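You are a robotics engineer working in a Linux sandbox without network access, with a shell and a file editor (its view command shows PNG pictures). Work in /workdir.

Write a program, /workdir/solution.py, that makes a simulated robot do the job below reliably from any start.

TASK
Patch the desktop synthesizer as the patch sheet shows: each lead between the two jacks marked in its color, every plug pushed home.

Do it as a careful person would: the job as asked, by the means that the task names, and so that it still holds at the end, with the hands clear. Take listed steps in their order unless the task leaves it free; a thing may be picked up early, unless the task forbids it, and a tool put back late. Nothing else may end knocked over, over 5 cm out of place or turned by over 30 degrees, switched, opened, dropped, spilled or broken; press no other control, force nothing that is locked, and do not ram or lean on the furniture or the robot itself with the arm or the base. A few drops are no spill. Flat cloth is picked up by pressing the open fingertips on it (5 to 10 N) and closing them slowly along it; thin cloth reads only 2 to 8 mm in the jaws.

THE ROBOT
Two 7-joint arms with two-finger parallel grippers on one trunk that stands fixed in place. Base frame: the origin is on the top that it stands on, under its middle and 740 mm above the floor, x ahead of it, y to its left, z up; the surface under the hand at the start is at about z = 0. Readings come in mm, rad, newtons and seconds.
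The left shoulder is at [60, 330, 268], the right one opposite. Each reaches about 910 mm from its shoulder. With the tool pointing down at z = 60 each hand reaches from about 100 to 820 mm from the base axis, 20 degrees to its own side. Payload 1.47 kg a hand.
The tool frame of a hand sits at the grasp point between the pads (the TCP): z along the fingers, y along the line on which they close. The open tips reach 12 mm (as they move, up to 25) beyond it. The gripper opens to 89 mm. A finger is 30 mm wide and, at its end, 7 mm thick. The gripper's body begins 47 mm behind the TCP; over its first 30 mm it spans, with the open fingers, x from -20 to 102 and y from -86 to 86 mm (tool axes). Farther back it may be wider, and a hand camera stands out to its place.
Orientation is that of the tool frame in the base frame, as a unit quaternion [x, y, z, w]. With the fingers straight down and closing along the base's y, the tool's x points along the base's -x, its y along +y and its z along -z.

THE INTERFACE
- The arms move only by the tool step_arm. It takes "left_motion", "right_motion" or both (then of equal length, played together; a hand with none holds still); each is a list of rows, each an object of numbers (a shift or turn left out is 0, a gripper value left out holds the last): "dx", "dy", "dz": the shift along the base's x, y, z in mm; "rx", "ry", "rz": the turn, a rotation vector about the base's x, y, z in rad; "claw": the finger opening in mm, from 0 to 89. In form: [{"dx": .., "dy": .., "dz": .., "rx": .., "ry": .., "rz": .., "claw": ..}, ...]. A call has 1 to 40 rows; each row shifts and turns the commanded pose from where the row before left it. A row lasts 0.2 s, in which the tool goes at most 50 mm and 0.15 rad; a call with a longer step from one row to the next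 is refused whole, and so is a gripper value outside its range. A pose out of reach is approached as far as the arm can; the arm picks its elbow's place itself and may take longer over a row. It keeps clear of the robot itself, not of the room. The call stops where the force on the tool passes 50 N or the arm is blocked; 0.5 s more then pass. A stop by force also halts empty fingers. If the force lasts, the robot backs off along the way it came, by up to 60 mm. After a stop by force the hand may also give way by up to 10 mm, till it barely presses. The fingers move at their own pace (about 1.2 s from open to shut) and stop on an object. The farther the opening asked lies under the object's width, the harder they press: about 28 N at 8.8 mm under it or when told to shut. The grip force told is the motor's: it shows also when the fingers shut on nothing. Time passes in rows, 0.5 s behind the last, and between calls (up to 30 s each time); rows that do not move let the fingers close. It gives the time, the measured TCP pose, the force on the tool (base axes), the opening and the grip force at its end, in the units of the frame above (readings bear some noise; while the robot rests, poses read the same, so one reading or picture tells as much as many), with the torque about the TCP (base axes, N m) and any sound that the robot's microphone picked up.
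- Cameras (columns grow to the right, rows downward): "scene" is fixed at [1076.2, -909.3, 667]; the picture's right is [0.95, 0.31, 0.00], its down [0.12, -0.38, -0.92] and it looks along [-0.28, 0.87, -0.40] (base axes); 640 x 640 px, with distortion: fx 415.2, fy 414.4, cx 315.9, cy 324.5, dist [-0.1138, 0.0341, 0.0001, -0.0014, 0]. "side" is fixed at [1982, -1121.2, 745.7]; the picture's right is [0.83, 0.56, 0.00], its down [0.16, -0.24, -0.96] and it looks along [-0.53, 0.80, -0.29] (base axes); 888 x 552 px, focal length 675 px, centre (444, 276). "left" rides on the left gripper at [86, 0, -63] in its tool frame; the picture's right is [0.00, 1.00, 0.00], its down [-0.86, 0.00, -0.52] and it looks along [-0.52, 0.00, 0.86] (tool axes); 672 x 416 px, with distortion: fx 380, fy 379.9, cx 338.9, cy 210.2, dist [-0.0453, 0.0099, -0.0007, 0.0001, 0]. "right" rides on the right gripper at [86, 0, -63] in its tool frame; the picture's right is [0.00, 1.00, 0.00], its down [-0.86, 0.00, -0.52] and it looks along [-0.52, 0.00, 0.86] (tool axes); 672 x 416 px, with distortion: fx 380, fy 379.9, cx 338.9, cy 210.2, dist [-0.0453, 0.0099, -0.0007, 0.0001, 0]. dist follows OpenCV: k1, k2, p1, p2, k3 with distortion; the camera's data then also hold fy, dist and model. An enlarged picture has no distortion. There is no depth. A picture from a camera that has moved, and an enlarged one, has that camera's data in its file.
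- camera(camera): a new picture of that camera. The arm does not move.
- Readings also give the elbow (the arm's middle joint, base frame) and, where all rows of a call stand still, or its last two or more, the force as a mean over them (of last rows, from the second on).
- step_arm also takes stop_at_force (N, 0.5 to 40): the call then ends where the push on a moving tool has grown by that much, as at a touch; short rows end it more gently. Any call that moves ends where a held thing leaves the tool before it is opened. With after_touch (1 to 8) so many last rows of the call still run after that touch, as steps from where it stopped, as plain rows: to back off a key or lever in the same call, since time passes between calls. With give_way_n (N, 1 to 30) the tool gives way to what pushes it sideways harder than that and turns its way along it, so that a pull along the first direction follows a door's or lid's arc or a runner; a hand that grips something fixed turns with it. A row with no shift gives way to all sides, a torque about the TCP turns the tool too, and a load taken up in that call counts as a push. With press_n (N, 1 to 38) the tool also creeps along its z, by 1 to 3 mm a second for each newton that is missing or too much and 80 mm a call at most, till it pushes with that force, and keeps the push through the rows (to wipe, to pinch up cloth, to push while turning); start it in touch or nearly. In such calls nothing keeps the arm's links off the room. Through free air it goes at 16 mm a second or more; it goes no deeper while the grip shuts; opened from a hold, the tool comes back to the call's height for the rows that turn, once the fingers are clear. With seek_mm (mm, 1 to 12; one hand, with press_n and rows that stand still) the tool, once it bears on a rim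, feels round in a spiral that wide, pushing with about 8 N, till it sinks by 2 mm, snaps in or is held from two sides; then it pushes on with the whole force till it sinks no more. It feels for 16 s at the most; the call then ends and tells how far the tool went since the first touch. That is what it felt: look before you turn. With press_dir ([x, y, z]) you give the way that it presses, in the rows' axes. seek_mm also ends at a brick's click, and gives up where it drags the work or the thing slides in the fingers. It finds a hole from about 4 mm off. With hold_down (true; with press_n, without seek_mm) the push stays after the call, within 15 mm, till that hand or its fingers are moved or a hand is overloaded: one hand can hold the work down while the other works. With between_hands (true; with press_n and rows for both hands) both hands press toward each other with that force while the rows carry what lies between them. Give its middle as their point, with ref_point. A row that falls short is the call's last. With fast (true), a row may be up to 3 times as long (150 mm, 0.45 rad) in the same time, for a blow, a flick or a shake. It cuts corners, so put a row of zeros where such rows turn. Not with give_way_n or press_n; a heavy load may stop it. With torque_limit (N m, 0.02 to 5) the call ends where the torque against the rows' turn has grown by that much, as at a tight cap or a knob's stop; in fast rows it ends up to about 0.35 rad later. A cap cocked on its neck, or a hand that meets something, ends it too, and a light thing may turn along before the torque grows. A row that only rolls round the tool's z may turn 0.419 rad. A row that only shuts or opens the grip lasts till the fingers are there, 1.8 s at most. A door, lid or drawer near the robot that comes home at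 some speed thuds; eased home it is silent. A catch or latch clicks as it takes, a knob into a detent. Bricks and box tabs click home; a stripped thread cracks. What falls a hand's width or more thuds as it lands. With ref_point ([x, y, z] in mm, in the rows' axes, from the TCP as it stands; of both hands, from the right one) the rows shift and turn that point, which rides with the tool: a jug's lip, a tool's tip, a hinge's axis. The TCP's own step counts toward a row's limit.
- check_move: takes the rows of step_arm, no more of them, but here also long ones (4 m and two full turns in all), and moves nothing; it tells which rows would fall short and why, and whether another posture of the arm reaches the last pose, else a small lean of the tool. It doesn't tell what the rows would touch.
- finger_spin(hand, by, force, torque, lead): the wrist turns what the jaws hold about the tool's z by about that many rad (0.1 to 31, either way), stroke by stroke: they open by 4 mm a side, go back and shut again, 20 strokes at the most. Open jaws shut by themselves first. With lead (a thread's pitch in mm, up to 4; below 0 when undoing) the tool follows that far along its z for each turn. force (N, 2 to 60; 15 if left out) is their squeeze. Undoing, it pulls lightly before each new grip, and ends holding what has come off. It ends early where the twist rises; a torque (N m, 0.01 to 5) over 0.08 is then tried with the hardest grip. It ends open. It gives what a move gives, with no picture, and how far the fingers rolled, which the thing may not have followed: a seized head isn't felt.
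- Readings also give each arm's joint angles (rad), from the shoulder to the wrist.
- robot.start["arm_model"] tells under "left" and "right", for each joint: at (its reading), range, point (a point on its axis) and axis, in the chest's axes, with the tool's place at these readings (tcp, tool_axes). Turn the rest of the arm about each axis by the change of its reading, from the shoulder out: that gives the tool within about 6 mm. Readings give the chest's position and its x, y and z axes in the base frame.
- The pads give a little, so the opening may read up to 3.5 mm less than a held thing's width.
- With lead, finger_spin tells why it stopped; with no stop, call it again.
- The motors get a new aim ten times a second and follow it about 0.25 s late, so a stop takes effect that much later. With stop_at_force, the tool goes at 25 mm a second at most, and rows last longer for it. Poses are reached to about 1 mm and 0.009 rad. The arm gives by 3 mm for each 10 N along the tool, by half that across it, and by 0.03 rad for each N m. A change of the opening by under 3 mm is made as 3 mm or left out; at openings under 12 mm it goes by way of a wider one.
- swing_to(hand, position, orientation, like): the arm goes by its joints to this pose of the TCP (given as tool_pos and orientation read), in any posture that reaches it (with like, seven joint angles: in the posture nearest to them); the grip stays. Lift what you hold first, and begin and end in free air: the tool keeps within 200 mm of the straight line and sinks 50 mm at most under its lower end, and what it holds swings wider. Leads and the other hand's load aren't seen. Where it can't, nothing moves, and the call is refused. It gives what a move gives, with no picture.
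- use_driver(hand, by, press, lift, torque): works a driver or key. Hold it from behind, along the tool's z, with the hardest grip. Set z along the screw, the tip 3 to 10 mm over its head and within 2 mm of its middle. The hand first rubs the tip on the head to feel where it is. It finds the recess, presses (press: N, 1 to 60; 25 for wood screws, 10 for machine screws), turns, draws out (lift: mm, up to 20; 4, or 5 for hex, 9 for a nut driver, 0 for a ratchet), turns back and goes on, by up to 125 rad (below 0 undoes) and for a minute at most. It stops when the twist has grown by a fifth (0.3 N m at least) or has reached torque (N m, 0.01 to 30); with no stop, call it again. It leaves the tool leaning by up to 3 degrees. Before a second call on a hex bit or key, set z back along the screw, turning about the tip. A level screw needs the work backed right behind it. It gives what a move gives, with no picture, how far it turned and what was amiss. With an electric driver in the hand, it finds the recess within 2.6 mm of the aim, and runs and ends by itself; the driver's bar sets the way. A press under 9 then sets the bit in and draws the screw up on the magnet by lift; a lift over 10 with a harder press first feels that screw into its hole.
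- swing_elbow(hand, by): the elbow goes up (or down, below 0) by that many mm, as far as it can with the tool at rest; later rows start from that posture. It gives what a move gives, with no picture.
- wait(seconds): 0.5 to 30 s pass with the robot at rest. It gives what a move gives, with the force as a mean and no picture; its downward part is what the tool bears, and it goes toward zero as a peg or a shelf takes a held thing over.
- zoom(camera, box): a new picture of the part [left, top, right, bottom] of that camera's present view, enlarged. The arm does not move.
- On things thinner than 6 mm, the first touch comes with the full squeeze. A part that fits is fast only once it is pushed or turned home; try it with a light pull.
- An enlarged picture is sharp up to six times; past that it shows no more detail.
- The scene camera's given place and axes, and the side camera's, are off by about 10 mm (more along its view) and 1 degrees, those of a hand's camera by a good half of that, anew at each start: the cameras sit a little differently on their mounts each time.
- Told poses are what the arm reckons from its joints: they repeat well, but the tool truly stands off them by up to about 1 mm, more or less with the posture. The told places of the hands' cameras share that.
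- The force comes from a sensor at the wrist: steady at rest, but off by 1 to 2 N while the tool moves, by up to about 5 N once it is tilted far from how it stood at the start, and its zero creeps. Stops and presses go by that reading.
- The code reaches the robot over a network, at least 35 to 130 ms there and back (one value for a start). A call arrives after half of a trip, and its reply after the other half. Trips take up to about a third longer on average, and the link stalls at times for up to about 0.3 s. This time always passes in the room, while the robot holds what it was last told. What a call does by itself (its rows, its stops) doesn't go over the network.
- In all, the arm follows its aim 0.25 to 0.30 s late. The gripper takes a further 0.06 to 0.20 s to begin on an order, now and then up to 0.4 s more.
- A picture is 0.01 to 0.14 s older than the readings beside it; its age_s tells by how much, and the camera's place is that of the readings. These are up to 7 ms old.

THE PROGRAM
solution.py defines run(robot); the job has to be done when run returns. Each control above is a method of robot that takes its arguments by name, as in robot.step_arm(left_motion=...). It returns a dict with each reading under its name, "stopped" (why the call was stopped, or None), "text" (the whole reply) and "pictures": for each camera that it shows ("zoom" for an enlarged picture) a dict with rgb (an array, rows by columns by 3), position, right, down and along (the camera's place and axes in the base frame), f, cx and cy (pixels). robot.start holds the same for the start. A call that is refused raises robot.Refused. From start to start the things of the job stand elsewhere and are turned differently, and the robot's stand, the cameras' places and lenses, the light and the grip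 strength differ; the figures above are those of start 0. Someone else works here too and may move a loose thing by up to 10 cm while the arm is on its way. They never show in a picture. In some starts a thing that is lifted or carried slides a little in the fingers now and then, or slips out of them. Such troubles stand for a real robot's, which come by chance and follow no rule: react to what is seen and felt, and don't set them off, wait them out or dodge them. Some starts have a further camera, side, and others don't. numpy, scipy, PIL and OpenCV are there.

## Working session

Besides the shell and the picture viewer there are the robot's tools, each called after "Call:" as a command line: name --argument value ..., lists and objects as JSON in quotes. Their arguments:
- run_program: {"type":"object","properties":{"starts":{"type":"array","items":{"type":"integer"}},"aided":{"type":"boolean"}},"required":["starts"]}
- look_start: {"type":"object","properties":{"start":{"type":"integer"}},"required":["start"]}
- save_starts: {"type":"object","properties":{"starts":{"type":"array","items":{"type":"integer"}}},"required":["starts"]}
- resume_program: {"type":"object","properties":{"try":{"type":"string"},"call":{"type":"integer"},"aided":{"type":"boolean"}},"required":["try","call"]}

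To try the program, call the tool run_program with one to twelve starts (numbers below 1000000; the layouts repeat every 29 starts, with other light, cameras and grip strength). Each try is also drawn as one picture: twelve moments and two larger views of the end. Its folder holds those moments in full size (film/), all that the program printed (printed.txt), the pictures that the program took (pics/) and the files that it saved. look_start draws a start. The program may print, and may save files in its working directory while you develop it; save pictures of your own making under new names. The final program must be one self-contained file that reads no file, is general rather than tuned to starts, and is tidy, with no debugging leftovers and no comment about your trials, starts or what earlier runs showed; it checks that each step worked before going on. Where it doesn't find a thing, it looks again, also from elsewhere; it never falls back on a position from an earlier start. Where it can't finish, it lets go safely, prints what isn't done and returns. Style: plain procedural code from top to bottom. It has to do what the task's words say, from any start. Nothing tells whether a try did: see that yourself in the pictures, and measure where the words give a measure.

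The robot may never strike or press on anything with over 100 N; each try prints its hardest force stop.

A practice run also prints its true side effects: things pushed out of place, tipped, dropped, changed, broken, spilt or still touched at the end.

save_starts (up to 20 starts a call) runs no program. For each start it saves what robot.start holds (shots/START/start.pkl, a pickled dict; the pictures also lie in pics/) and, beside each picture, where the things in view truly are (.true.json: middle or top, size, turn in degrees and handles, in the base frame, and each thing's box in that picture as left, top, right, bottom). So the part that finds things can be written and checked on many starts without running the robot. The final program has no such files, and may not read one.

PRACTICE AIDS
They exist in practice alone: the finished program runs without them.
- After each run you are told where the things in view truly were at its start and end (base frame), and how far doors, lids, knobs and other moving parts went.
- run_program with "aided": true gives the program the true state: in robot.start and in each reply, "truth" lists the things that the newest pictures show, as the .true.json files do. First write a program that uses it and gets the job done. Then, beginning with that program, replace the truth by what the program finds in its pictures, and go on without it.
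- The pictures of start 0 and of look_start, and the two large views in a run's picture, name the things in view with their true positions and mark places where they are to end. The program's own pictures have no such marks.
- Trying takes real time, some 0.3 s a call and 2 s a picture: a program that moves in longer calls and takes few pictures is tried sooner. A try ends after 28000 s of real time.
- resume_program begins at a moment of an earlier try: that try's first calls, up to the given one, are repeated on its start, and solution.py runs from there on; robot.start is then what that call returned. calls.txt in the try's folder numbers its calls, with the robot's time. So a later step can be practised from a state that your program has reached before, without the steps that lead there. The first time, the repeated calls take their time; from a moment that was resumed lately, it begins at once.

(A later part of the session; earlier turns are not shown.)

```bash
cd /workdir; cat src/a_head.py src/j_handle.py; cat dev/x1.py
```

```text
"""Patch the desktop synthesizer as its patch sheet shows.

Lengths are in mm.  The synthesizer's frame has u along the modules and v toward its back.
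"""
from types import SimpleNamespace

import cv2
import numpy as np
from scipy.optimize import least_squares, linear_sum_assignment
from scipy.spatial.transform import Rotation

HANDS = ("left", "right")
UP = np.array([0.0, 0.0, 1.0])

# The synthesizer: eight modules side by side, with their jacks as (name, u, v).
MODULES = [("CLOCK", "HALF", None, "OUT"), ("STEPS", "CLOCK", "GATE", "PITCH"),
           ("VOICE", "PITCH", "PULSE", "RAMP"), ("SHAPER", "GATE", None, "OUT"),
           ("FILTER", "IN", "SWEEP", "OUT"), ("AMP", "IN", "LEVEL", "OUT"),
           ("WOBBLE", "RATE", None, "OUT"), ("DELAY", "IN", None, "OUT")]
MODULE_RGB = np.array([(215, 210, 205), (30, 30, 32), (205, 170, 100), (215, 210, 205),
                       (135, 30, 30), (30, 30, 32), (30, 110, 120), (160, 180, 200)], float)
JACK_SLOTS = [(module, row) for module in range(8) for row in range(3) if MODULES[module][row + 1]]
JACK_NAMES = [MODULES[module][0] + " " + MODULES[module][row + 1] for module, row in JACK_SLOTS]
JACKS = np.array([(-200 + 54 * module + 22 * (row == 1), 8 - 32 * row, 0) for module, row in JACK_SLOTS], float)
SYNTH_HALF = np.array([225.0, 80.0])
PANEL_HEIGHT = 50.0

# The sheet on its easel, and where on its face the panel is drawn.
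SHEET_HALF_WIDTH, SHEET_DEPTH, SHEET_HEIGHT = 210.0, 156.0, 265.0
SHEET_LEAN = np.radians(60)
DRAWING_SCALE, DRAWING_MIDDLE = 0.921, 211.0

# The colours of dots and leads, as shares of the paper's white.
COLOURS = dict(red=(0.75, 0.13, 0.07), orange=(0.95, 0.49, 0.06), yellow=(0.98, 0.87, 0.07),
               green=(0.18, 0.70, 0.24), blue=(0.14, 0.38, 0.90), purple=(0.48, 0.20, 0.72),
               pink=(0.95, 0.49, 0.72), white=(1.0, 1.0, 1.0))
UNMARKED = (0.13, 0.12, 0.10)

# A lead: a cable between two plugs.  A plug's point is where it is gripped, its axis points to its tip.
CABLE_LENGTH = 250.0
BARREL_RADIUS, PIN_LENGTH, POINT_TO_TIP, POINT_TO_CABLE = 5.5, 14.0, 27.0, 22.0
GRIP_POINT = np.array([-6.6, 0.0, 24.4])  # in the tool frame
PICK_LEAN, UPRIGHT_TILT = np.radians(30), np.radians(20)
LOOSE_END_REACH = 215.0  # how far from a seated plug the other one lies flat

# An arm as capsules (link, from, to, radius), for the right arm upright, from its shoulder.
ARM_CAPSULES = [
    (0, (0, 0, -268), (0, 0, -240), 62), (0, (0, 0, -215), (0, 0, -110), 52), (1, (0, 0, -75), (0, 0, -35), 50),
    (1, (0, -18, 0), (0, 70, 0), 52), (2, (0, 72, 35), (0, 72, 100), 54), (2, (0, 35, 107), (0, -10, 115), 52),
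    (3, (0, 0, 155), (0, 0, 200), 48), (3, (17, 0, 231), (35, 0, 262), 48), (3, (52, 25, 293), (52, -70, 293), 48),
    (4, (33, -78, 318), (-25, -78, 395), 46), (4, (-25, -39, 402), (-25, 0, 410), 46),
    (5, (-25, 0, 445), (-25, 0, 510), 45), (5, (-25, -35, 540), (-25, -70, 590), 38),
    (6, (-25, -65, 635), (-25, 35, 635), 42), (6, (-63, 0, 635), (-101, 0, 615), 42),
    (6, (-101, 0, 650), (-101, 0, 730), 44)]
# A nearly shut gripper with its camera, as spheres (x, y, z, radius) in the tool frame.
FINGER_SPHERES = [(x, y, z, 7.5) for x in (-7.5, 7.5) for y in (-11, 11) for z in (16, 3, -10)]
GRIPPER_SPHERES = [(0, -18, -28, 17), (0, 18, -28, 17), (0, -22, -64, 26), (0, 22, -64, 26), (0, -18, -95, 32),
                   (0, 18, -95, 32), (0, 0, -130, 44), (-44, 0, -98, 26), (89, 0, -79, 22), (60, 0, -102, 13)]
MAST_SPHERES = [(0, 0, 30, 48)] + [(-105 * k / 22, 0, 35 * k, 26) for k in range(2, 22)] + [(-105, 0, 770, 65)]
LINK_MARGIN, GRIPPER_MARGIN = 14.0, 4.0
CLUTTER_HEIGHT = 98.0
ARCH_HEIGHT, HOVER_HEIGHT = 190.0, 215.0
PARKED = np.array([0.8, -0.1, -1.7, 1.7, 0.1, 1.44, 0.0])  # high up and out to the arm's own side

READY_OPENING, LIGHT_GRIP = 24.0, 10.3

S = SimpleNamespace()  # what the program knows so far


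class Setback(Exception):
    """A step did not work."""


# ---------------------------------------------------------------- geometry

def unit(v):
    return v / (np.linalg.norm(v, axis=-1, keepdims=True) + 1e-12)


def turn(vector):
    return Rotation.from_rotvec(vector).as_matrix()


def heading(yaw):
    return np.array([np.cos(yaw), np.sin(yaw), 0.0])


def yaw_of(v):
    return float(np.arctan2(v[1], v[0]))


def wrap(angle):
    return (angle + np.pi) % (2 * np.pi) - np.pi


def frame(origin, yaw):
    return SimpleNamespace(origin=np.array(origin, float), yaw=yaw, axes=turn(UP * yaw))


def to_base(f, points):
    return np.asarray(points, float) @ f.axes.T + f.origin


def to_frame(f, points):
    return (np.asarray(points, float) - f.origin) @ f.axes


def tool_axes(yaw, lean):
    """Fingers down, camera toward yaw; a positive lean points the fingers toward the camera's side."""
    return turn(UP * yaw) @ turn([0, -lean, 0]) @ np.diag([1.0, -1.0, -1.0])


def between(start, end, step=20.0, step_angle=0.08):
    """Poses (position, axes) in even steps from start (left out) to end."""
    shift = end[0] - start[0]
    spin = Rotation.from_matrix(end[1] @ start[1].T).as_rotvec()
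    n = int(max(1, np.ceil(np.linalg.norm(shift) / step), np.ceil(np.linalg.norm(spin) / step_angle)))
    return [(start[0] + shift * k / n, turn(spin * k / n) @ start[1]) for k in range(1, n + 1)]


def shifted(pose, shift):
    return pose[0] + shift, pose[1]


# ---------------------------------------------------------------- handling a plug

def go_along(hand, way, step=20.0, held=GRIP_POINT, **options):
    """Move along the stations; anything that stops the hand is a setback."""
    stopped = glide(hand, [station_pose(station, held) for station in way], step, **options)
    if stopped:
        raise Setback("the hand was stopped: " + stopped)


def go_to(hand, station, step=20.0, **options):
    go_along(hand, way_through(hand, [station_now(hand), station]), step, **options)


def settle(hand, pose, tolerance):
    """Correct what is left of the way to a pose close by."""
    for _ in range(4):
        if np.linalg.norm(pose_now(hand)[0] - pose[0]) < tolerance:
            return
        glide(hand, [pose], 4)


def check_grip(hand):
    width = S.reading[hand + "_grip_width"]
    if not LIGHT_GRIP + 0.4 < width < 2 * BARREL_RADIUS + 2:
        raise Setback("the fingers hold no plug (%.1f mm)" % width)


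def pick_up(plan):
    hand, pick = plan.hand, plan.pick
    go_along(hand, way_through(hand, [station_now(hand), raised(pick, HOVER_HEIGHT), raised(pick, pick[0][2] + 14)]), 25)
    if glide(hand, [station_pose(pick)], 4, stop_at_force=5):
        glide(hand, [shifted(pose_now(hand), UP)])
    else:
        settle(hand, station_pose(pick), 0.8)
    set_grip(hand, 0 if plan.jack is None else LIGHT_GRIP)
    check_grip(hand)


def stand_up(plan):
    """Turn the plug in the light grip against the synthesizer's front, then grip it firmly."""
    glide(plan.hand, [station_pose(plan.pivot[1])], 5, stop_at_force=8)
    go_along(plan.hand, plan.pivot[2:], 6)
    check_grip(plan.hand)
    set_grip(plan.hand, 0)
    check_grip(plan.hand)


def let_go(hand):
    set_grip(hand, READY_OPENING)
    go_to(hand, raised(station_now(hand), station_now(hand)[0][2] + 40), 10)
    go_to(hand, raised(station_now(hand), HOVER_HEIGHT))


def tip_pose(tip, axes, place):
    return place - axes @ tip, axes


def push_in(hand, colour, jack):
    """Feel for the panel's height beside the jack, then put the pin in and press it home."""
    hole, tip, sight = aim(hand, colour, jack)
    axes = pose_now(hand)[1]
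    glide(hand, [tip_pose(tip, axes, hole + 6 * axes[:, 1] + 4 * UP)], 5)
    if not glide(hand, [tip_pose(tip, axes, hole + 6 * axes[:, 1] - 5 * UP)], 1.5, stop_at_force=4):
        raise Setback("the pin did not meet the panel")
    position, axes = pose_now(hand)
    tip = tip + sight * (hole[2] - (position + axes @ tip)[2]) / (axes @ sight)[2]
    glide(hand, [shifted(pose_now(hand), 3 * UP)], 5)
    glide(hand, [tip_pose(tip, axes, hole + 2.5 * UP)], 4)
    settle(hand, tip_pose(tip, axes, hole + 2.5 * UP), 0.5)

    def depth():
        position, axes = pose_now(hand)
        return (hole - position - axes @ tip)[2]

    glide(hand, [tip_pose(tip, axes, hole - 5 * UP)], 1.0, stop_at_force=7)
    note("entered", depth(), force_now(hand), S.reading["stopped"])
    if depth() < 2:
        step_rows(hand, [{}] * 2, press_n=10, press_dir=[0, 0, -1], seek_mm=4)
        note("sought", depth(), S.reading["text"].splitlines()[-2:])
    if depth() < 2:
        raise Setback("the pin did not find the jack")
    for force in (18, 27, 36):
        step_rows(hand, [{}] * 5, press_n=force, press_dir=[0, 0, -1])
        note("pressed", force, depth(), force_now(hand), "snap" in S.reading["text"])
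        if "snap" in S.reading["text"]:
            return
    raise Setback("the plug did not go home")


def carry_out(colour, plan, tethered):
    hand = plan.hand
    pick_up(plan)
    go_along(hand, plan.carry)
    check_grip(hand)
    if plan.jack is None:
        S.lying[colour] = plan.laid
        return let_go(hand)
    stand_up(plan)
    tip, tilt = measure_held(hand, colour)
    stations = transfer_stations(plan.pivot[2], plan.jack, plan.yaw, tethered, tilt)
    go_along(hand, way_through(hand, stations), held=tip - POINT_TO_TIP * np.array([np.sin(tilt), 0, np.cos(tilt)]))
    check_grip(hand)
    push_in(hand, colour, plan.jack)
    S.seated[plan.jack] = colour
    S.lying[colour] = []
    if not tethered:
        away = unit((plan.resting_place - to_base(S.synth, JACKS[plan.jack])) * [1, 1, 0])
        S.lying[colour] = [SimpleNamespace(point=np.array(plan.resting_place), axis=away)]
    let_go(hand)


def make_plan(colour, jacks, standing=None):
    free = [jack for jack in jacks if jack not in S.seated]
    taken = next((jack for jack in jacks if jack in S.seated), None)
    anchor = None if taken is None else to_base(S.synth, JACKS[taken] + 35 * UP)
    plugs = S.lying[colour]
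    return plan_plug(colour, plugs, free, anchor, standing) or plan_move(colour, plugs, taken, standing)


def look_at_plug(hand, colour, plug):
    """Two close pictures from either side of the plug; notes what they show of it."""
    station, views = raised(station_now(hand), HOVER_HEIGHT), []
    for options in (((0, 70), (70, 0), (0, 0)), ((0, -70), (-70, 0), (0, -35))):
        for shift in options:
            side = station[0] + turn(UP * station[1])[:, :2] @ shift, station[1], station[2]
            q = joints(hand)[None]
            if len(follow(hand, (q, q, np.zeros(1)), way_through(hand, [station_now(hand), side]))[0]):
                go_to(hand, side, 30)
                views.append(look_closer(hand, plug.point + 90 * np.array([[1, 1, 0], [1, -1, 0], [-1, 1, 0], [-1, -1, 0]])))
                break
    return find_plugs(colour, views, plug.point, 90)


def seat_next(colour, jacks):
    """One pick of this lead: it seats a plug, or lays the lead down where that can be done."""
    plan = make_plan(colour, jacks)
    if plan is None:
        raise Setback("no way to take the %s lead" % colour)
    note("plan", colour, describe(plan))
    park(other_hand(plan.hand))
    travel(plan.hand, plan.posture)
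    seen = look_at_plug(plan.hand, colour, plan.plug)
    if not seen:
        raise Setback("the %s plug is not where it was" % colour)
    note("seen", to_frame(S.synth, seen[0].point), "axis", seen[0].axis @ S.synth.axes, "off", seen[0].point - plan.plug.point)
    S.lying[colour] = seen[:1]
    plan = make_plan(colour, jacks, plan.hand) if plan.jack is None else make_plan(colour, jacks, plan.hand)
    if plan is not None:
        note("then", describe(plan))
        carry_out(colour, plan, any(jack in S.seated for jack in jacks))

import time
def tl(tag,hand,colour):
    v=look(hand); c,t=held_truth(hand,colour,v)
    print('   ',tag,'tilt',t['tilt'],'in tool',c.round(1),'at',to_frame(S.synth,station_now(hand)[0]).round(1),'F',force_now(hand),'w',S.reading[hand+'_grip_width'],S.reading[hand+'_grip_force'],(S.reading['stopped'] or '')[:30])
def pick_up(plan):
    hand, pick = plan.hand, plan.pick
    go_along(hand, way_through(hand, [station_now(hand), raised(pick, HOVER_HEIGHT), raised(pick, pick[0][2] + 14)]), 40)
    if glide(hand, [station_pose(pick)], 4, stop_at_force=5): print('touched at pick'); glide(hand, [shifted(pose_now(hand), UP)])
    else: settle(hand, station_pose(pick), 0.8)
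    set_grip(hand, X.claw); tl('picked',hand,X.colour)
def stand_up(plan):
    hand=plan.hand; a,b,c=plan.pivot; tl('start',hand,X.colour)
    for s in (.6,.8,1.0)+((1.12,) if X.claw<10.2 else ()):
        glide(hand,[station_pose((a[0]+(b[0]-a[0])*s,a[1],0))],5,stop_at_force=12); tl('pivot %.2f'%s,hand,X.colour)
    if X.claw: set_grip(hand,0)
    tl('firm',hand,X.colour)
    go_along(hand,[c],6)
def push_in(hand, colour, jack):
    hole, tip, sight = aim(hand, colour, jack)
    axes = pose_now(hand)[1]
    glide(hand, [tip_pose(tip, axes, hole + 2.5 * UP)], 4)
    settle(hand, tip_pose(tip, axes, hole + 2.5 * UP), 0.5)
    def depth():
        position, axes = pose_now(hand)
        return (hole - position - axes @ tip)[2]
    def say(t): print('   ',t,'depth %.1f'%depth(),'F',force_now(hand),'snap' in S.reading['text'],(S.reading['stopped'] or '')[:70])
    zero=force_now(hand)
    for off in ((0,0),(1.2,0),(-1.2,0),(0,1.2),(0,-1.2),(1.2,1.2),(-1.2,-1.2),(1.2,-1.2),(-1.2,1.2)):
        h2=hole+np.r_[off,0]
        if any(off): glide(hand, [shifted(pose_now(hand),2.5*UP),tip_pose(tip, axes, h2 + 2.5 * UP)], 4)
        glide(hand, [tip_pose(tip, axes, h2 - 4.5 * UP)], 1.5); say('enter')
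        if depth()>2.5: break
    if X.mode=='give':
        step_rows(hand,[{'dz':-1.5}]*14,give_way_n=2,stop_at_force=26); say('give')
    else:
        for k in range(12):
            F=force_now(hand)-zero
            step_rows(hand,[dict(dx=F[0]*.2,dy=F[1]*.2,dz=-2.5 if F[2]<26 else 0)]); say('adm')
            if 'snap' in S.reading['text']: break
        F=force_now(hand)-zero; step_rows(hand,[dict(dx=F[0]*.2,dy=F[1]*.2,dz=F[2]*.25)]); say('relax')
    tl('end',hand,colour); print('    plug z',held_truth(hand,colour,look(hand))[1]['centre'])
_ways=ways_to_seat
def ways_to_seat(colour,jacks,anchor,arches):
    return [w for w in _ways(colour,jacks,anchor,arches) if w[3][1]==(X.pin and anchor is None)]
X=SimpleNamespace(colour='orange')
def run(robot):
    quick(robot); t0=time.time()
    X.claw,X.pin,X.mode=[(10.3,False,'give'),(10.0,False,'adm'),(0,False,'give'),(10.0,True,'adm'),(0,True,'give'),(10.3,True,'adm')][START//29]
    print(X)
    for k in range(2):
        seat_next('orange',[4,5]); scene_zoom('s%d'%k); print('real',time.time()-t0,time.process_time())
```

```bash
cd /workdir; wc -l src/*.py; cat src/b_arm.py src/c_move.py src/d_cam.py
```

```text
  123 src/a_head.py
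  145 src/b_arm.py
  130 src/c_move.py
   82 src/d_cam.py
  118 src/e_synth.py
   74 src/f_sheet.py
   70 src/g_survey.py
  324 src/i_plan.py
  151 src/j_handle.py
    9 src/setup_dev.py
 1226 total

# ---------------------------------------------------------------- arm model

def make_arm(start, hand):
    """The arm's joint axes and its covering spheres, for all joints at zero."""
    model = start["arm_model"][hand]
    chest_axes, chest = np.array(start["chest axes"], float), np.array(start["chest position"], float)
    arm = SimpleNamespace(hand=hand, limits=np.array(model["range"]),
                          points=np.array(model["point"]) @ chest_axes + chest,
                          axes=unit(np.array(model["axis"]) @ chest_axes))
    turns, shifts = link_frames(arm, -np.array(model["at"]))
    turns, shifts = turns[0], shifts[0]
    arm.points = np.einsum("kij,kj->ki", turns[:7], arm.points) + shifts[:7]
    arm.axes = np.einsum("kij,kj->ki", turns[:7], arm.axes)
    arm.tcp = turns[7] @ (np.array(model["tcp"]) @ chest_axes + chest) + shifts[7]
    arm.tool = Rotation.from_matrix(turns[7] @ (np.array(model["tool_axes"]) @ chest_axes).T).as_matrix()
    mirror = np.array([1, 1 if hand == "right" else -1, 1])
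    spheres = []
    for link, a, b, radius in ARM_CAPSULES:
        count = int(np.ceil(np.linalg.norm(np.subtract(b, a)) / 40)) + 1
        margin = LINK_MARGIN if link > 2 else GRIPPER_MARGIN
        spheres += [(link, *(arm.points[0] + mirror * p), radius, margin) for p in np.linspace(a, b, count)]
    for group, margin in ((GRIPPER_SPHERES, GRIPPER_MARGIN), (FINGER_SPHERES, 0)):
        spheres += [(7, *(arm.tcp + arm.tool @ s[:3]), s[3], margin) for s in group]
    spheres = np.array(spheres)
    arm.link, arm.centres = spheres[:, 0].astype(int), spheres[:, 1:4]
    arm.radius, arm.padded = spheres[:, 4], spheres[:, 4] + spheres[:, 5]
    arm.moving = (arm.link > 1) | (np.linalg.norm((arm.centres - arm.points[0])[:, :2], axis=1) > 30)
    return arm


def link_frames(arm, q):
    """Turns and shifts of the base and the seven links, for each row of joint angles."""
    q = np.atleast_2d(q)
    cross = np.cross(np.eye(3), arm.axes[:, None])
    joint = (np.eye(3) + np.sin(q)[..., None, None] * cross + (1 - np.cos(q))[..., None, None] * (cross @ cross))
    turns, shifts = np.empty((len(q), 8, 3, 3)), np.zeros((len(q), 8, 3))
    turns[:, 0] = np.eye(3)
    for k in range(7):
        turns[:, k + 1] = turns[:, k] @ joint[:, k]
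        shifts[:, k + 1] = shifts[:, k] + (turns[:, k] - turns[:, k + 1]) @ arm.points[k]
    return turns, shifts


def tool_pose(arm, q):
    turns, shifts = link_frames(arm, q)
    return turns[0, 7] @ arm.tcp + shifts[0, 7], turns[0, 7] @ arm.tool


def solve_joints(arm, q, pose, rounds):
    """Least joint motion from each row of q to the pose; also tells which rows got there."""
    q = np.array(np.atleast_2d(q), float)
    for left in range(rounds, -1, -1):
        turns, shifts = link_frames(arm, q)
        tcp = turns[:, 7] @ arm.tcp + shifts[:, 7]
        spin = Rotation.from_matrix(pose[1] @ (turns[:, 7] @ arm.tool).transpose(0, 2, 1)).as_rotvec()
        error = np.c_[(pose[0] - tcp) / 300, spin]
        if left == 0 or np.abs(error).max() < 1e-3:
            return q, np.abs(error).max(1) < 4e-3
        axes = np.einsum("nkij,kj->nki", turns[:, :7], arm.axes)
        points = np.einsum("nkij,kj->nki", turns[:, :7], arm.points) + shifts[:, :7]
        jacobian = np.concatenate([np.cross(axes, tcp[:, None] - points) / 300, axes], 2)
        gram = jacobian.transpose(0, 2, 1) @ jacobian + 1e-4 * np.eye(6)
        step = (jacobian @ np.linalg.solve(gram, error[..., None]))[..., 0]
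        step *= np.minimum(1, 0.35 / (np.abs(step).max(1, keepdims=True) + 1e-9))
        q = np.clip(q + step, arm.limits[:, 0], arm.limits[:, 1])


def sphere_centres(arm, q):
    turns, shifts = link_frames(arm, q)
    return np.einsum("nkij,kj->nki", turns[:, arm.link], arm.centres) + shifts[:, arm.link]


def pair_distances(a, b):
    squares = (a ** 2).sum(-1)[..., :, None] + (b ** 2).sum(-1)[..., None, :] - 2 * a @ np.swapaxes(b, -1, -2)
    return np.sqrt(np.maximum(squares, 0))


def box_distance(points, low, high):
    outside = np.maximum(np.array(low) - points, points - np.array(high))
    return np.linalg.norm(np.maximum(outside, 0), axis=-1) + np.minimum(outside.max(-1), 0)


def sheet_distance(points):
    p = to_frame(S.sheet, points)
    face = p[..., 2] * np.cos(SHEET_LEAN) - p[..., 1] * np.sin(SHEET_LEAN)
    return np.maximum(face, box_distance(p, (-SHEET_HALF_WIDTH, -4, -50),
                                         (SHEET_HALF_WIDTH, SHEET_DEPTH, SHEET_HEIGHT))) - 6


def room_at(points):
    """Distance from points to the nearest thing that stands on the table."""
    posts = np.array(MAST_SPHERES, float)
    room = (pair_distances(points, posts[:, :3]) - posts[:, 3]).min(-1)
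    if S.synth is not None:
        p = to_frame(S.synth, points)
        room = np.minimum(room, box_distance(p, (*-SYNTH_HALF, -99), (*SYNTH_HALF, 0)))
        room = np.minimum(room, box_distance(p, (-SYNTH_HALF[0], 32, -99), (SYNTH_HALF[0], 52, 13)))
        for jack in S.seated:
            room = np.minimum(room, box_distance(p, JACKS[jack], JACKS[jack] + 32 * UP) - 6.5)
    return room if S.sheet is None else np.minimum(room, sheet_distance(points))


def clearance(arm, q, other=None, floor=0.0):
    """Room left round the arm in each posture, with the other arm as it stands or in the posture given."""
    centres = sphere_centres(arm, q)[:, arm.moving]
    link, radius = arm.link[arm.moving], arm.radius[arm.moving]
    lowest = np.select([link == 7, link > 2], [floor, max(floor, CLUTTER_HEIGHT)], 0)
    room = np.minimum(centres[..., 2] - lowest, room_at(centres))
    other_arm = S.arms[other_hand(arm.hand)]
    others = sphere_centres(other_arm, joints(other_arm.hand) if other is None else other)[0]
    room = np.minimum(room, (pair_distances(centres, others) - other_arm.radius - 10).min(-1))
    far = link >= 5
    column = pair_distances(centres[:, far], arm.centres[~arm.moving]) - arm.radius[~arm.moving]
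    room[:, far] = np.minimum(room[:, far], column.min(-1) - 8)
    for outer, inner in ((far, link <= 2), (link == 7, (link == 3) | (link == 4))):
        own = pair_distances(centres[:, outer], centres[:, inner]) - radius[inner]
        room[:, outer] = np.minimum(room[:, outer], own.min(-1) - 8)
    return (room - arm.padded[arm.moving]).min(1)


def limit_margin(arm, q):
    return np.minimum(q - arm.limits[:, 0], arm.limits[:, 1] - q).min(-1)


def postures(arm, pose, other=None, floor=0.0, count=48, least_bend=0.2):
    """Clear, elbow-up postures that reach the pose, the roomiest first."""
    seeds = np.random.default_rng(0).uniform([-1.3, -0.6, -1.3, 0.9, -0.8, 0.5, -2.9],
                                             [1.3, 1.0, 1.3, 2.7, 0.8, 2.0, 2.9], (count, 7))
    seeds[:, 0] += yaw_of(pose[0] - arm.points[0]) * np.sign(arm.axes[0, 2])
    q, reached = solve_joints(arm, seeds, pose, 30)
    q = q[reached & (limit_margin(arm, q) > 0.12) & (q[:, 5] > least_bend)]
    if len(q):
        q = q[clearance(arm, q, other, floor) > 0]
    return q[np.argsort(awkwardness(arm, q))] if len(q) else q


def awkwardness(arm, q):
    """Grows as the elbow hangs, the shoulder turns to the front, or a joint nears a limit or a singular pose."""
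    turns, shifts = link_frames(arm, q)
    elbow = turns[:, 3] @ arm.points[3] + shifts[:, 3]
    return (np.maximum(0, 0.7 - limit_margin(arm, q)) * 2 + (560 - elbow[:, 2]) / 300
            + np.maximum(0, 0.6 - np.abs(q[:, 5])) * 2 + 0.1 * q[:, 4] ** 2 + 0.03 * q[:, 2] ** 2
            + np.maximum(0, 0.3 - q[:, 0]) * 0.5)


# ---------------------------------------------------------------- moving

def other_hand(hand):
    return HANDS[hand == "left"]


def joints(hand):
    return np.array(S.reading[hand + "_joint angles"], float)


def pose_now(hand):
    return (np.array(S.reading[hand + "_tool_pos"], float),
            Rotation.from_quat(S.reading[hand + "_orientation"]).as_matrix())


def force_now(hand):
    return np.array(S.reading[hand + "_wrist_force"], float)


def command(name, **arguments):
    S.reading = getattr(S.robot, name)(**arguments)
    return S.reading


def step_rows(hand, rows, **options):
    """Play rows; tells why they were stopped, or None."""
    for first in range(0, len(rows), 40):
        if command("step_arm", **{hand + "_motion": rows[first:first + 40]}, **options)["stopped"]:
            return S.reading["stopped"]
    return None


def set_grip(hand, opening):
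    step_rows(hand, [{"claw": float(opening)}])


def glide(hand, poses, step=25.0, **options):
    """Move the tool along straight lines through the poses; tells why it was stopped, or None."""
    path = [pose_now(hand)]
    for pose in poses:
        path += between(path[-1], pose, step, min(0.12, step / 150))
    rows = []
    for a, b in zip(path, path[1:]):
        values = np.r_[b[0] - a[0], Rotation.from_matrix(b[1] @ a[1].T).as_rotvec()]
        rows.append(dict(zip(("dx", "dy", "dz", "rx", "ry", "rz"), values.tolist())))
    return step_rows(hand, rows, **options)


def find_route(arm, start, goal, floor, seed):
    """Joint postures from start to goal with clear straight moves between them (two random trees)."""
    ends = clearance(arm, [start, goal], floor=floor)
    least = min(0.0, ends.min() - 3)

    def clear(a, b):
        count = int(np.abs(b - a).max() / 0.04) + 2
        return clearance(arm, np.linspace(a, b, count), floor=floor).min() >= least

    if clear(start, goal):
        return [goal]
    random = np.random.default_rng(seed)
    low = np.maximum(np.minimum(start, goal) - 1.0, arm.limits[:, 0] + 0.1)
    high = np.minimum(np.maximum(start, goal) + 1.0, arm.limits[:, 1] - 0.1)
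    trees = [[[start]], [[goal]]]
    for attempt in range(500):
        grown, met = trees[attempt % 2], trees[1 - attempt % 2]
        aim = random.uniform(low, high)
        branch = min(grown, key=lambda b: np.linalg.norm(b[-1] - aim))
        node = branch[-1] + (aim - branch[-1]) * min(1, 0.7 / np.linalg.norm(aim - branch[-1]))
        if not clear(branch[-1], node):
            continue
        grown.append(branch + [node])
        facing = min(met, key=lambda b: np.linalg.norm(b[-1] - node))
        if clear(node, facing[-1]):
            route = (grown[-1] + facing[::-1])[::1 - 2 * (attempt % 2)]
            short, at = [], 0
            while at < len(route) - 1:
                at = next(k for k in range(len(route) - 1, at, -1) if k == at + 1 or clear(route[at], route[k]))
                short.append(route[at])
            return short
    return None


def swing(hand, goal, halvings=3):
    """One straight move of the joints, in pieces short enough for swing_to."""
    arm, start = S.arms[hand], joints(hand)
    pieces = int(np.ceil((np.abs(goal - start) / [0.35, 0.28, 0.4, 0.35, 0.5, 0.4, 0.7]).max()))
    for q in np.linspace(start, goal, pieces + 1)[1:]:
        position, axes = tool_pose(arm, q)
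        try:
            command("swing_to", hand=hand, position=position.tolist(),
                    orientation=Rotation.from_matrix(axes).as_quat().tolist(), like=q.tolist())
        except S.robot.Refused:
            if halvings == 0:
                raise Setback("the arm refused a swing")
            swing(hand, (joints(hand) + q) / 2, halvings - 1)
            swing(hand, q, halvings - 1)
        if S.reading["stopped"]:
            raise Setback("a swing was stopped: " + S.reading["stopped"])


def travel(hand, goal, floor=None):
    """Take the empty hand through free air to a posture."""
    for seed in range(3):
        route = find_route(S.arms[hand], joints(hand), goal, floor or S.free_height, seed)
        if route is None:
            continue
        try:
            for q in route:
                swing(hand, q)
            return
        except Setback as setback:
            print("Trying another way:", setback)
    raise Setback("no free way for the %s arm" % hand)


def travel_to_pose(hand, pose, floor=None):
    """Take the empty hand to a pose in a comfortable posture near its present one; tells whether there is one."""
    arm = S.arms[hand]
    options = postures(arm, pose, floor=floor or S.free_height)
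    if len(options):
        cost = awkwardness(arm, options) + 0.25 * np.linalg.norm(options - joints(hand), axis=1)
        travel(hand, options[cost.argmin()], floor)
    return len(options) > 0


def park(hand):
    if np.abs(joints(hand) - PARKED).max() > 0.35:
        travel(hand, PARKED)


# ---------------------------------------------------------------- cameras

CAMERA_IN_TOOL = np.array([86.0, 0.0, -63.0])
CAMERA_TILT = np.radians(31.1)


def make_view(hand, picture):
    """A picture without distortion, with the camera's told place."""
    rgb, f, centre = picture["rgb"], picture["f"], np.array([picture["cx"], picture["cy"]])
    if "dist" in picture:
        told = np.array([[f, 0, centre[0]], [0, picture["fy"], centre[1]], [0, 0, 1]])
        square = np.array([[f, 0, centre[0]], [0, f, centre[1]], [0, 0, 1]])
        rgb = cv2.undistort(rgb, told, np.array(picture["dist"], float), None, square)
    axes = Rotation.from_matrix(np.c_[picture["right"], picture["down"], picture["along"]]).as_matrix()
    return SimpleNamespace(hand=hand, rgb=rgb, f=f, centre=centre, told=(np.array(picture["position"], float), axes),
                           tool=pose_now(hand))


def camera_pose(view, mount=None):
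    """The camera's place, corrected by how it truly sits on its mount."""
    mount = S.mount[view.hand] if mount is None else mount
    position, axes = view.told
    return position + axes @ mount[:3], axes @ turn(mount[3:])


def project(view, points, mount=None):
    position, axes = camera_pose(view, mount)
    d = (np.asarray(points, float) - position) @ axes
    return view.centre + view.f * d[..., :2] / np.maximum(d[..., 2:], 1e-3)


def ray(view, pixel):
    position, axes = camera_pose(view)
    return position, unit(axes @ np.r_[(np.asarray(pixel) - view.centre) / view.f, 1])


def in_picture(view, points, border=0):
    pixels = project(view, points)
    return ((pixels >= border) & (pixels <= np.array(view.rgb.shape[1::-1]) - 1 - border)).all(-1)


def sample(view, points, image=None):
    """The picture's values at a grid of points in space."""
    pixels = np.clip(project(view, points), -9999, 9999).astype(np.float32)
    return cv2.remap(view.rgb if image is None else image, pixels[..., 0], pixels[..., 1], cv2.INTER_LINEAR,
                     borderMode=cv2.BORDER_REPLICATE)


def grid(origin, across, along, half_across, half_along, pitch):
    """Points on a plane: columns run along 'across', rows along 'along'."""
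    a = np.arange(-round(half_across / pitch), round(half_across / pitch) + 1) * pitch
    b = np.arange(-round(half_along / pitch), round(half_along / pitch) + 1) * pitch
    return origin + a[None, :, None] * across + b[:, None, None] * along


def look(hand):
    view = make_view(hand, S.robot.camera(camera=hand)["pictures"][hand])
    S.lens[hand] = (view.f, view.centre, view.rgb.shape)
    return view


def look_closer(hand, points, border=12):
    """An enlarged picture of the part of the view that holds the points."""
    f, centre, shape = S.lens[hand]
    position, axes = pose_now(hand)
    c, s = np.cos(CAMERA_TILT), np.sin(CAMERA_TILT)
    view = SimpleNamespace(hand=hand, f=f, centre=centre,
                           told=(position + axes @ CAMERA_IN_TOOL, axes @ [[0, -c, -s], [1, 0, 0], [0, -s, c]]))
    pixels, size = project(view, points), np.array(shape[1::-1])
    low = np.clip(pixels.min(0) - border, 0, size - 60)
    high = np.clip(pixels.max(0) + border, low + 60, size)
    box = [int(x) for x in (*low, *high)]
    return make_view(hand, S.robot.zoom(camera=hand, box=box)["pictures"]["zoom"])


def viewpoint(target, yaw, slant, distance):
    """Tool pose whose camera stands toward yaw from the target and looks at it, slant away from straight down."""
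    axes = tool_axes(yaw, CAMERA_TILT - slant)
    camera = target + distance * (np.sin(slant) * heading(yaw) + np.cos(slant) * UP)
    return camera - axes @ CAMERA_IN_TOOL, axes
```

```bash
cd /workdir; cat src/i_plan.py src/g_survey.py
```

```text
# ---------------------------------------------------------------- planning a plug's way
#
# A plug is picked up lying, in a light grip, and is stood up in the fingers by pushing it against the
# synthesizer's front: either its back against the top edge or its pin against the wall.  Only then does the
# gripper fit between the seated plugs.  A station is (place of the plug's point, yaw, lean) of the tool.

def station_pose(station, held=GRIP_POINT):
    axes = tool_axes(*station[1:])
    return station[0] - axes @ held, axes


def foot_of(hand):
    return S.arms[hand].points[0] * [1, 1, 0]


def wrist_turn(hand, station):
    return wrap(station[1] - yaw_of(station[0] - foot_of(hand)))


def way_through(hand, stations):
    """Stations in short steps; the way goes round the arm's foot and keeps the wrist off its stop."""
    foot, way = foot_of(hand), []
    for a, b in zip(stations, stations[1:]):
        turns = wrist_turn(hand, a), wrist_turn(hand, b)
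        radii = [min(260, np.linalg.norm((s[0] - foot)[:2])) for s in (a, b)]
        steps = int(np.ceil(max(np.linalg.norm(b[0] - a[0]) / 40, abs(turns[1] - turns[0]) / 0.25,
                                abs(b[2] - a[2]) / 0.15, 1)))
        for share in np.arange(1, steps + 1) / steps:
            out = a[0] + (b[0] - a[0]) * share - foot
            out[:2] *= max(1, np.interp(share, (0, 1), radii) / np.linalg.norm(out[:2]))
            way.append((foot + out, yaw_of(out) + np.interp(share, (0, 1), turns), a[2] + (b[2] - a[2]) * share))
    return way


def raised(station, height):
    return np.r_[station[0][:2], height], station[1], station[2]


def station_now(hand):
    position, axes = pose_now(hand)
    yaw = yaw_of(axes[:, 1]) + np.pi / 2
    return position + axes @ GRIP_POINT, yaw, np.arcsin(axes[:, 2] @ heading(yaw))


def dip_of(plug):
    return np.arcsin(-plug.axis[2])


def pick_station(plug):
    """Only a corner of the pads takes the barrel, so that the plug can turn in them."""
    lean = min(np.clip(PICK_LEAN - dip_of(plug), 0, PICK_LEAN), np.pi / 2 - UPRIGHT_TILT - dip_of(plug))
    return plug.point, yaw_of(plug.axis), lean


def pivot_stations(u, by_pin):
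    """Before the push, at its end, and clear of the wall again."""
    if by_pin:
        places, yaw = [(-113, 6), (-88.6, 6), (-102, 10)], S.synth.yaw + np.pi / 2
    else:
        places, yaw = [(-90.4, 22), (-90.4, -20), (-106, -10)], S.synth.yaw - np.pi / 2
    return [(to_base(S.synth, [u, v, z]), yaw, 0.0) for v, z in places]


def jack_station(jack, yaw, height, tilt=UPRIGHT_TILT):
    """The plug upright, with its tip so high over the jack."""
    return to_base(S.synth, JACKS[jack] + UP * (height + POINT_TO_TIP)), yaw, -tilt


def arch_points():
    """Points along the cables of the finished leads."""
    points, angle = [np.array([[0, 0, -999.0]])], np.linspace(0, np.pi, 13)[:, None]
    for colour in set(S.seated.values()):
        ends = JACKS[[jack for jack in S.seated if S.seated[jack] == colour]]
        if len(ends) == 2:
            height = 0.45 * np.sqrt(max(CABLE_LENGTH ** 2 - ((ends[1] - ends[0]) ** 2).sum(), 0))
            points.append(ends[0] + (ends[1] - ends[0]) * (1 - np.cos(angle)) / 2 + UP * (35 + height * np.sin(angle)))
    return to_base(S.synth, np.concatenate(points))


def brushing(station, arches):
    """How much the gripper would push into the cables; the camera, which can hook them, counts most."""
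    position, axes = station_pose(station)
    spheres = np.array(FINGER_SPHERES + GRIPPER_SPHERES, float)
    depth = spheres[:, 3] + 15 - pair_distances(spheres[:, :3] @ axes.T + position, arches).min(1)
    return np.maximum(depth, 0) @ np.where(spheres[:, 0] > 50, 4, 1) / 150


def hidden(station, jack, arches):
    """How near the seated plugs and their cables come to the camera's line of sight to the jack."""
    position, axes = station_pose(station)
    sight = np.linspace(position + axes @ CAMERA_IN_TOOL, to_base(S.synth, JACKS[jack]), 20)
    things = np.concatenate([arches] + [to_base(S.synth, JACKS[[j]] + [[0, 0, 8], [0, 0, 22]]) for j in S.seated])
    return max(0, 18 - pair_distances(sight, things).min()) / 6


def cable_turn(station, other_end):
    """The cable leaves the fingers away from the camera: the cost of its having to go round them."""
    angle = abs(wrap(yaw_of(other_end - station[0]) - station[1] - np.pi))
    return 0.15 * angle + 1.5 * max(0, angle - 1.75)


def feet_distance(points):
    return pair_distances(np.atleast_2d(points)[:, :2], np.array([(0, 0)] + [foot_of(h)[:2] for h in HANDS])).min()


def on_table(place):
    return cv2.pointPolygonTest(S.table, place[:2], True) > -10


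def crowding(points, colour):
    """Grows as the points near the other leads that lie about."""
    others = [np.linspace(p[0].point, p[-1].point, 20) for c, p in S.lying.items() if c != colour and p]
    nearest = min([pair_distances(np.atleast_2d(points), line).min() for line in others], default=70)
    return max(0, 70 - nearest) / 20


def lying_cost(place, yaw, colour):
    """What speaks against leaving a plug there to be picked up later; None if it could not be."""
    if room_at(place[None])[0] < 40 or feet_distance(place) < 120 or not on_table(place):
        return None
    pose = station_pose((place, yaw, PICK_LEAN))
    takers = sum(len(postures(S.arms[hand], pose, PARKED, count=16, least_bend=-1)) > 0 for hand in HANDS)
    if takers == 0:
        return None
    return crowding(place, colour) + max(0, 190 - feet_distance(place)) / 50 + 0.2 * (2 - takers)


def resting_places(jack, colour):
    """Places on the table for the loose end while the other plug sits in the jack, as (cost, place)."""
    places = []
    for angle in np.radians(np.arange(-75, 76, 15)):
        along = heading(S.synth.yaw - np.pi / 2 + angle)
        place = (to_base(S.synth, JACKS[jack]) + LOOSE_END_REACH * along) * [1, 1, 0] + BARREL_RADIUS * UP
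        cost = lying_cost(place, yaw_of(along), colour)
        if cost is not None:
            places.append((cost + 0.1 * angle ** 2, place))
    return places


def carry_stations(pick, pivot, resting_place, height):
    """From the pick to the pivot; a lead that hangs free is laid down on the way."""
    lifted = raised(pick, pick[0][2] + 30)
    if resting_place is None:
        return [pick, lifted, raised(lifted, 105), raised(pivot, 115), pivot]
    high = raised((pick[0] - 60 * heading(pick[1]), *pick[1:]), height)
    over = raised((resting_place + 70 * heading(pivot[1]), *pivot[1:]), height)
    low = raised((0.3 * over[0] + 0.7 * pivot[0], *pivot[1:]), 160)
    return [pick, lifted, high, over, raised(over, 250), low, raised(pivot, pivot[0][2] + 25), pivot]


def transfer_stations(pivot_end, jack, yaw, tethered, tilt=UPRIGHT_TILT):
    """From the pivot to just over the jack."""
    over = jack_station(jack, yaw, 10, tilt)
    height = 200 if tethered else 140
    return [pivot_end, raised(pivot_end, height), raised(over, height), over]


def hanging_clear(way, arches, flip=0.0):
    """Whether a lead that hangs from the fingers passes everything on the level part of the way."""
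    top = max(s[0][2] for s in way)
    points = np.array([s[0] - reach * heading(s[1] + flip) - UP * drop for s in way if s[0][2] > top - 1
                       for reach, drop in ((70, 60), (75, 130), (75, 200), (75, 255))])
    feet = pair_distances(points[:, :2], np.array([foot_of(hand)[:2] for hand in HANDS]))
    return min(room_at(points).min() - 25, feet.min() - 90, pair_distances(points, arches).min() - 45) > 0


def follow(hand, tracks, stations):
    """Let the arm follow stations from each (first posture, present posture, worst awkwardness) that can."""
    first, q, worst = tracks
    arm = S.arms[hand]
    for station in stations:
        if len(q):
            q, reached = solve_joints(arm, q, station_pose(station), 5)
            good = reached & (limit_margin(arm, q) > 0.14) & (clearance(arm, q, PARKED) > 0)
            first, q, worst = first[good], q[good], np.maximum(worst, awkwardness(arm, q))[good]
    return first, q, worst


def first_tracks(hand, pick, standing):
    """Postures over the plug, unlike each other, followed down to it; or only the present one."""
    over = raised(pick, HOVER_HEIGHT)
    if standing:
        q = joints(hand)[None]
        return follow(hand, (q, q, np.zeros(1)), way_through(hand, [station_now(hand), over, pick]))
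    starts = []
    for q in postures(S.arms[hand], station_pose(over), PARKED, ARCH_HEIGHT):
        if all(np.abs(q - other).max() > 0.35 for other in starts):
            starts.append(q)
    starts = np.array(starts[:8]).reshape(-1, 7)
    return follow(hand, (starts, starts, np.zeros(len(starts))), way_through(hand, [over, pick]))


def ways_to_seat(colour, jacks, anchor, arches):
    """All choices of jack, resting place, pivot and last yaw, with what speaks against each."""
    yaws = S.synth.yaw + np.arange(12) * np.pi / 6
    pivots = {(u, by_pin): pivot_stations(u, by_pin) for u in range(-200, 201, 25) for by_pin in (False, True)
              if all(abs(JACKS[j, 0] - u) > 20 or JACKS[j, 1] > -40 for j in S.seated)}
    pivot_costs = {key: brushing(p[0], arches) + brushing(p[1], arches) for key, p in pivots.items()}
    ways = []
    for jack in jacks:
        lasts = {yaw: jack_station(jack, yaw, -PIN_LENGTH) for yaw in yaws}
        last_costs = {yaw: brushing(last, arches) + hidden(jack_station(jack, yaw, 5), jack, arches)
                      for yaw, last in lasts.items()}
        for place_cost, place in resting_places(jack, colour) if anchor is None else [(0, anchor)]:
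            for key, pivot in pivots.items():
                span = np.linalg.norm((pivot[0][0] - place)[:2])
                low, high = (165, 235) if anchor is None else (70, 190)
                if span > high + 30:
                    continue
                middle = raised((0.5 * (pivot[2][0] + lasts[yaws[0]][0]), pivot[2][1], 0), 200 - 60 * (anchor is None))
                cost = (place_cost + pivot_costs[key] + cable_turn(pivot[1], place) + 0.5 * brushing(middle, arches)
                        + max(0, low - span, span - high) / 40 + abs(key[0] - JACKS[jack, 0]) / 400)
                ways += [(cost + last_costs[yaw] + cable_turn(last, place) + 0.1 * abs(wrap(yaw - pivot[0][1])),
                          jack, None if anchor is not None else tuple(place), key, yaw) for yaw, last in lasts.items()]
    return ways


def plan_plug(colour, plugs, jacks, anchor, standing=None):
    """The best plan found to seat one of the plugs in one of the jacks, or None.

    The anchor is the top of the lead's seated plug, if it has one.  A hand that is standing over the plug
    starts from its present posture."""
    arches = arch_points()
    ways = ways_to_seat(colour, jacks, anchor, arches)
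    choices, picked, carried = [], {}, {}
    for hand in [standing] if standing else HANDS:
        for index, plug in enumerate(plugs):
            pick = pick_station(plug)
            tracks = first_tracks(hand, pick, standing)
            if len(tracks[0]):
                picked[hand, index] = tracks
                switch = 0.4 * (np.abs(joints(other_hand(hand)) - PARKED).max() > 0.35)
                for cost, jack, place, key, yaw in ways:
                    pivot, last = pivot_stations(*key)[0], jack_station(jack, yaw, 0)
                    turns = [wrist_turn(hand, s) for s in (pick, pivot, last)]
                    if np.abs(turns[1:]).max() < 2.9:
                        cost += switch + np.abs(np.diff(turns)) @ [0.1 if anchor is None else 0.35, 0.15]
                        choices.append((cost + tracks[2].min(), hand, index, jack, place, key, yaw))
    best, tried = None, 0
    for cost, hand, index, jack, place, key, yaw in sorted(choices, key=lambda choice: choice[0]):
        if tried > 600 or best and (cost > best.cost or tried > 80):
            break
        pivot = pivot_stations(*key)
        if (hand, index, place, key) not in carried:
            carried[hand, index, place, key] = plan_carry(hand, picked[hand, index], plugs[index], pivot, place,
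                                                          anchor, arches)
            tried += 1
        tracks, carry = carried[hand, index, place, key]
        if carry is None:
            continue
        stations = transfer_stations(pivot[2], jack, yaw, anchor is not None) + [jack_station(jack, yaw, -PIN_LENGTH)]
        first, _, worst = follow(hand, tracks, way_through(hand, stations + [raised(stations[-1], HOVER_HEIGHT)]))
        tried += 0.5
        if len(first):
            cost += worst.min() - picked[hand, index][2].min()
            if best is None or cost < best.cost:
                best = SimpleNamespace(cost=cost, hand=hand, posture=first[worst.argmin()], plug=plugs[index],
                                       pick=pick_station(plugs[index]), jack=jack, carry=carry, pivot=pivot, yaw=yaw, resting_place=place)
    return best


def plan_carry(hand, tracks, plug, pivot, resting_place, anchor, arches):
    """The tracks that get through the pivot and the way there; None for the way where there is none."""
    for height in (330, 400, 480) if anchor is None else (0,):
        way = way_through(hand, carry_stations(pick_station(plug), pivot[0], resting_place, height))
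        if anchor is None and not hanging_clear(way, arches):
            continue
        tracks = follow(hand, tracks, way + way_through(hand, pivot))
        return tracks, way if len(tracks[0]) else None
    return tracks, None


def laying_places(colour, anchor_jack):
    """Where to put a lead down for a better pick: (cost, held plug's place, its yaw, the far plug's place)."""
    if anchor_jack is not None:
        jack = to_base(S.synth, JACKS[anchor_jack])
        return [(cost, place, yaw_of(place - jack), None) for cost, place in resting_places(anchor_jack, colour)]
    places = []
    for u in range(-180, 181, 60):
        for v in (-125, -165, -205):
            far = to_base(S.synth, [u, v, 0]) * [1, 1, 0] + BARREL_RADIUS * UP
            for angle in np.radians([0, 20, -20, 180, 160, 200]):
                yaw = S.synth.yaw + angle
                line = np.linspace(far, far + (CABLE_LENGTH + 2 * POINT_TO_CABLE) * heading(yaw), 12)
                if room_at(line).min() > 25 and feet_distance(line) > 90 and on_table(line[-1]):
                    cost = lying_cost(far, yaw + np.pi, colour)
                    if cost is not None:
                        places.append((cost + 0.1 * crowding(line, colour), line[-1], yaw, far))
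    return places


def plan_move(colour, plugs, anchor_jack, standing=None):
    """A plan to take a plug in any grip and lay its lead down where it can be picked up properly, or None."""
    arches, choices = arch_points(), []
    places = laying_places(colour, anchor_jack)
    for hand in [standing] if standing else HANDS:
        for plug in plugs:
            depth = plug.point - 4 * np.cos(dip_of(plug)) * UP
            for flip, lean in ((0, min(0, pick_station(plug)[2])), (np.pi, 0)):
                pick = depth, yaw_of(plug.axis) + flip, lean
                tracks = first_tracks(hand, pick, standing)
                if len(tracks[0]):
                    choices += [(place[0] + tracks[2].min(), hand, plug, pick, flip, tracks, place) for place in places]
    best = None
    for cost, hand, plug, pick, flip, tracks, (place_cost, place, yaw, far) in sorted(choices, key=lambda c: c[0])[:150]:
        if best and cost > best.cost:
            break
        down = place + UP * (10 + POINT_TO_TIP * abs(plug.axis[2])), yaw + flip, pick[2]
        for height in (330, 400, 480) if far is not None else (max(105, pick[0][2] + 60),):
            stations = [pick, raised(pick, height), raised(down, height), down]
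            if far is not None:
                stations[2:3] = [(far + reach * heading(yaw) + z * UP, *down[1:])
                                 for reach, z in ((45, height), (45, 270), (180, 170), (262, 75))]
            way = way_through(hand, stations)
            if far is None or hanging_clear(way, arches, flip):
                first, _, worst = follow(hand, tracks, way + way_through(hand, [down, raised(down, HOVER_HEIGHT)]))
                if len(first) and (best is None or place_cost + worst.min() < best.cost):
                    laid = [SimpleNamespace(point=place, axis=heading(yaw))]
                    laid += [] if far is None else [SimpleNamespace(point=far, axis=-heading(yaw))]
                    best = SimpleNamespace(cost=place_cost + worst.min(), hand=hand, posture=first[worst.argmin()],
                                           plug=plug, pick=pick, jack=None, carry=way, laid=laid)
                break
    return best

# ---------------------------------------------------------------- getting to know the table

def survey():
    """Find the synthesizer and the sheet from high above; gives the pictures that showed them."""
    for hand in HANDS:
        position, axes = pose_now(hand)
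        if position[2] < 330:
            glide(hand, [(np.r_[position[:2], 335], axes)])
    for x, y, height in ((320, 200, 650), (260, 150, 700), (400, 260, 620)):
        for hand in sorted(HANDS, key=lambda h: abs(pose_now(h)[0][1])):
            travel_to_pose(hand, viewpoint(np.array([x, y if hand == "left" else -y, 0]), 0, 0, height))
        views = [look(hand) for hand in HANDS]
        synth, spots = find_synth(views)
        if len(spots) < 8:
            continue
        S.synth = synth
        score, sheet = find_sheet(views)
        if score > 0.4:
            S.sheet, S.free_height = sheet, ARCH_HEIGHT
            return views
    raise Setback("the synthesizer and its sheet were not found")


def look_from(hand, target, yaw, slant, distance):
    """A list with the picture from that viewpoint, empty where the hand cannot get there."""
    return [look(hand)] if travel_to_pose(hand, viewpoint(target, yaw, slant, distance)) else []


def panel_views(hand, twist):
    foot = S.arms[hand].points[0]
    u = np.clip(to_frame(S.synth, [400, foot[1] / 3, 0])[0], -100, 100)
    target = to_base(S.synth, [u, -24, 0])
    views = []
    for yaw, slant, distance in ((-1.4, 0.5, 380), (-0.5, 0.6, 400), (0.4, 0.25, 360), (1.4, 0.5, 380)):
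        views += look_from(hand, target, yaw_of(target - foot) + yaw + twist, slant, distance)
    return views


def calibrate_hands():
    """Let each hand look at the panel from several sides, till its camera is known well; gives the pictures."""
    for twist in (0.0, 0.3, -0.3):
        views = []
        for hand in HANDS:
            park(other_hand(hand))
            set_grip(hand, READY_OPENING)
            views += panel_views(hand, twist)
        if calibrate(views):
            return views
        survey()
    raise Setback("the jacks could not be measured")


def read_patch():
    """Read the sheet until two pictures agree."""
    readings = []
    for hand in HANDS[::-1]:
        park(other_hand(hand))
        for aside, slant in ((0.15, 0.65), (-0.15, 0.55), (0.45, 0.7), (-0.45, 0.7)):
            for view in look_from(hand, on_sheet(S.sheet, 0.0, 255.0), S.sheet.yaw - np.pi / 2 + aside, slant, 420):
                score, sheet = fit_sheet([view], S.sheet)
                if score < 0.45:
                    score, sheet = find_sheet([view])
                if score < 0.45:
                    continue
                S.sheet, patch = sheet, read_sheet(view, sheet)
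                if patch and patch in readings:
                    return patch
                readings.append(patch)
    raise Setback("the sheet could not be read")
```

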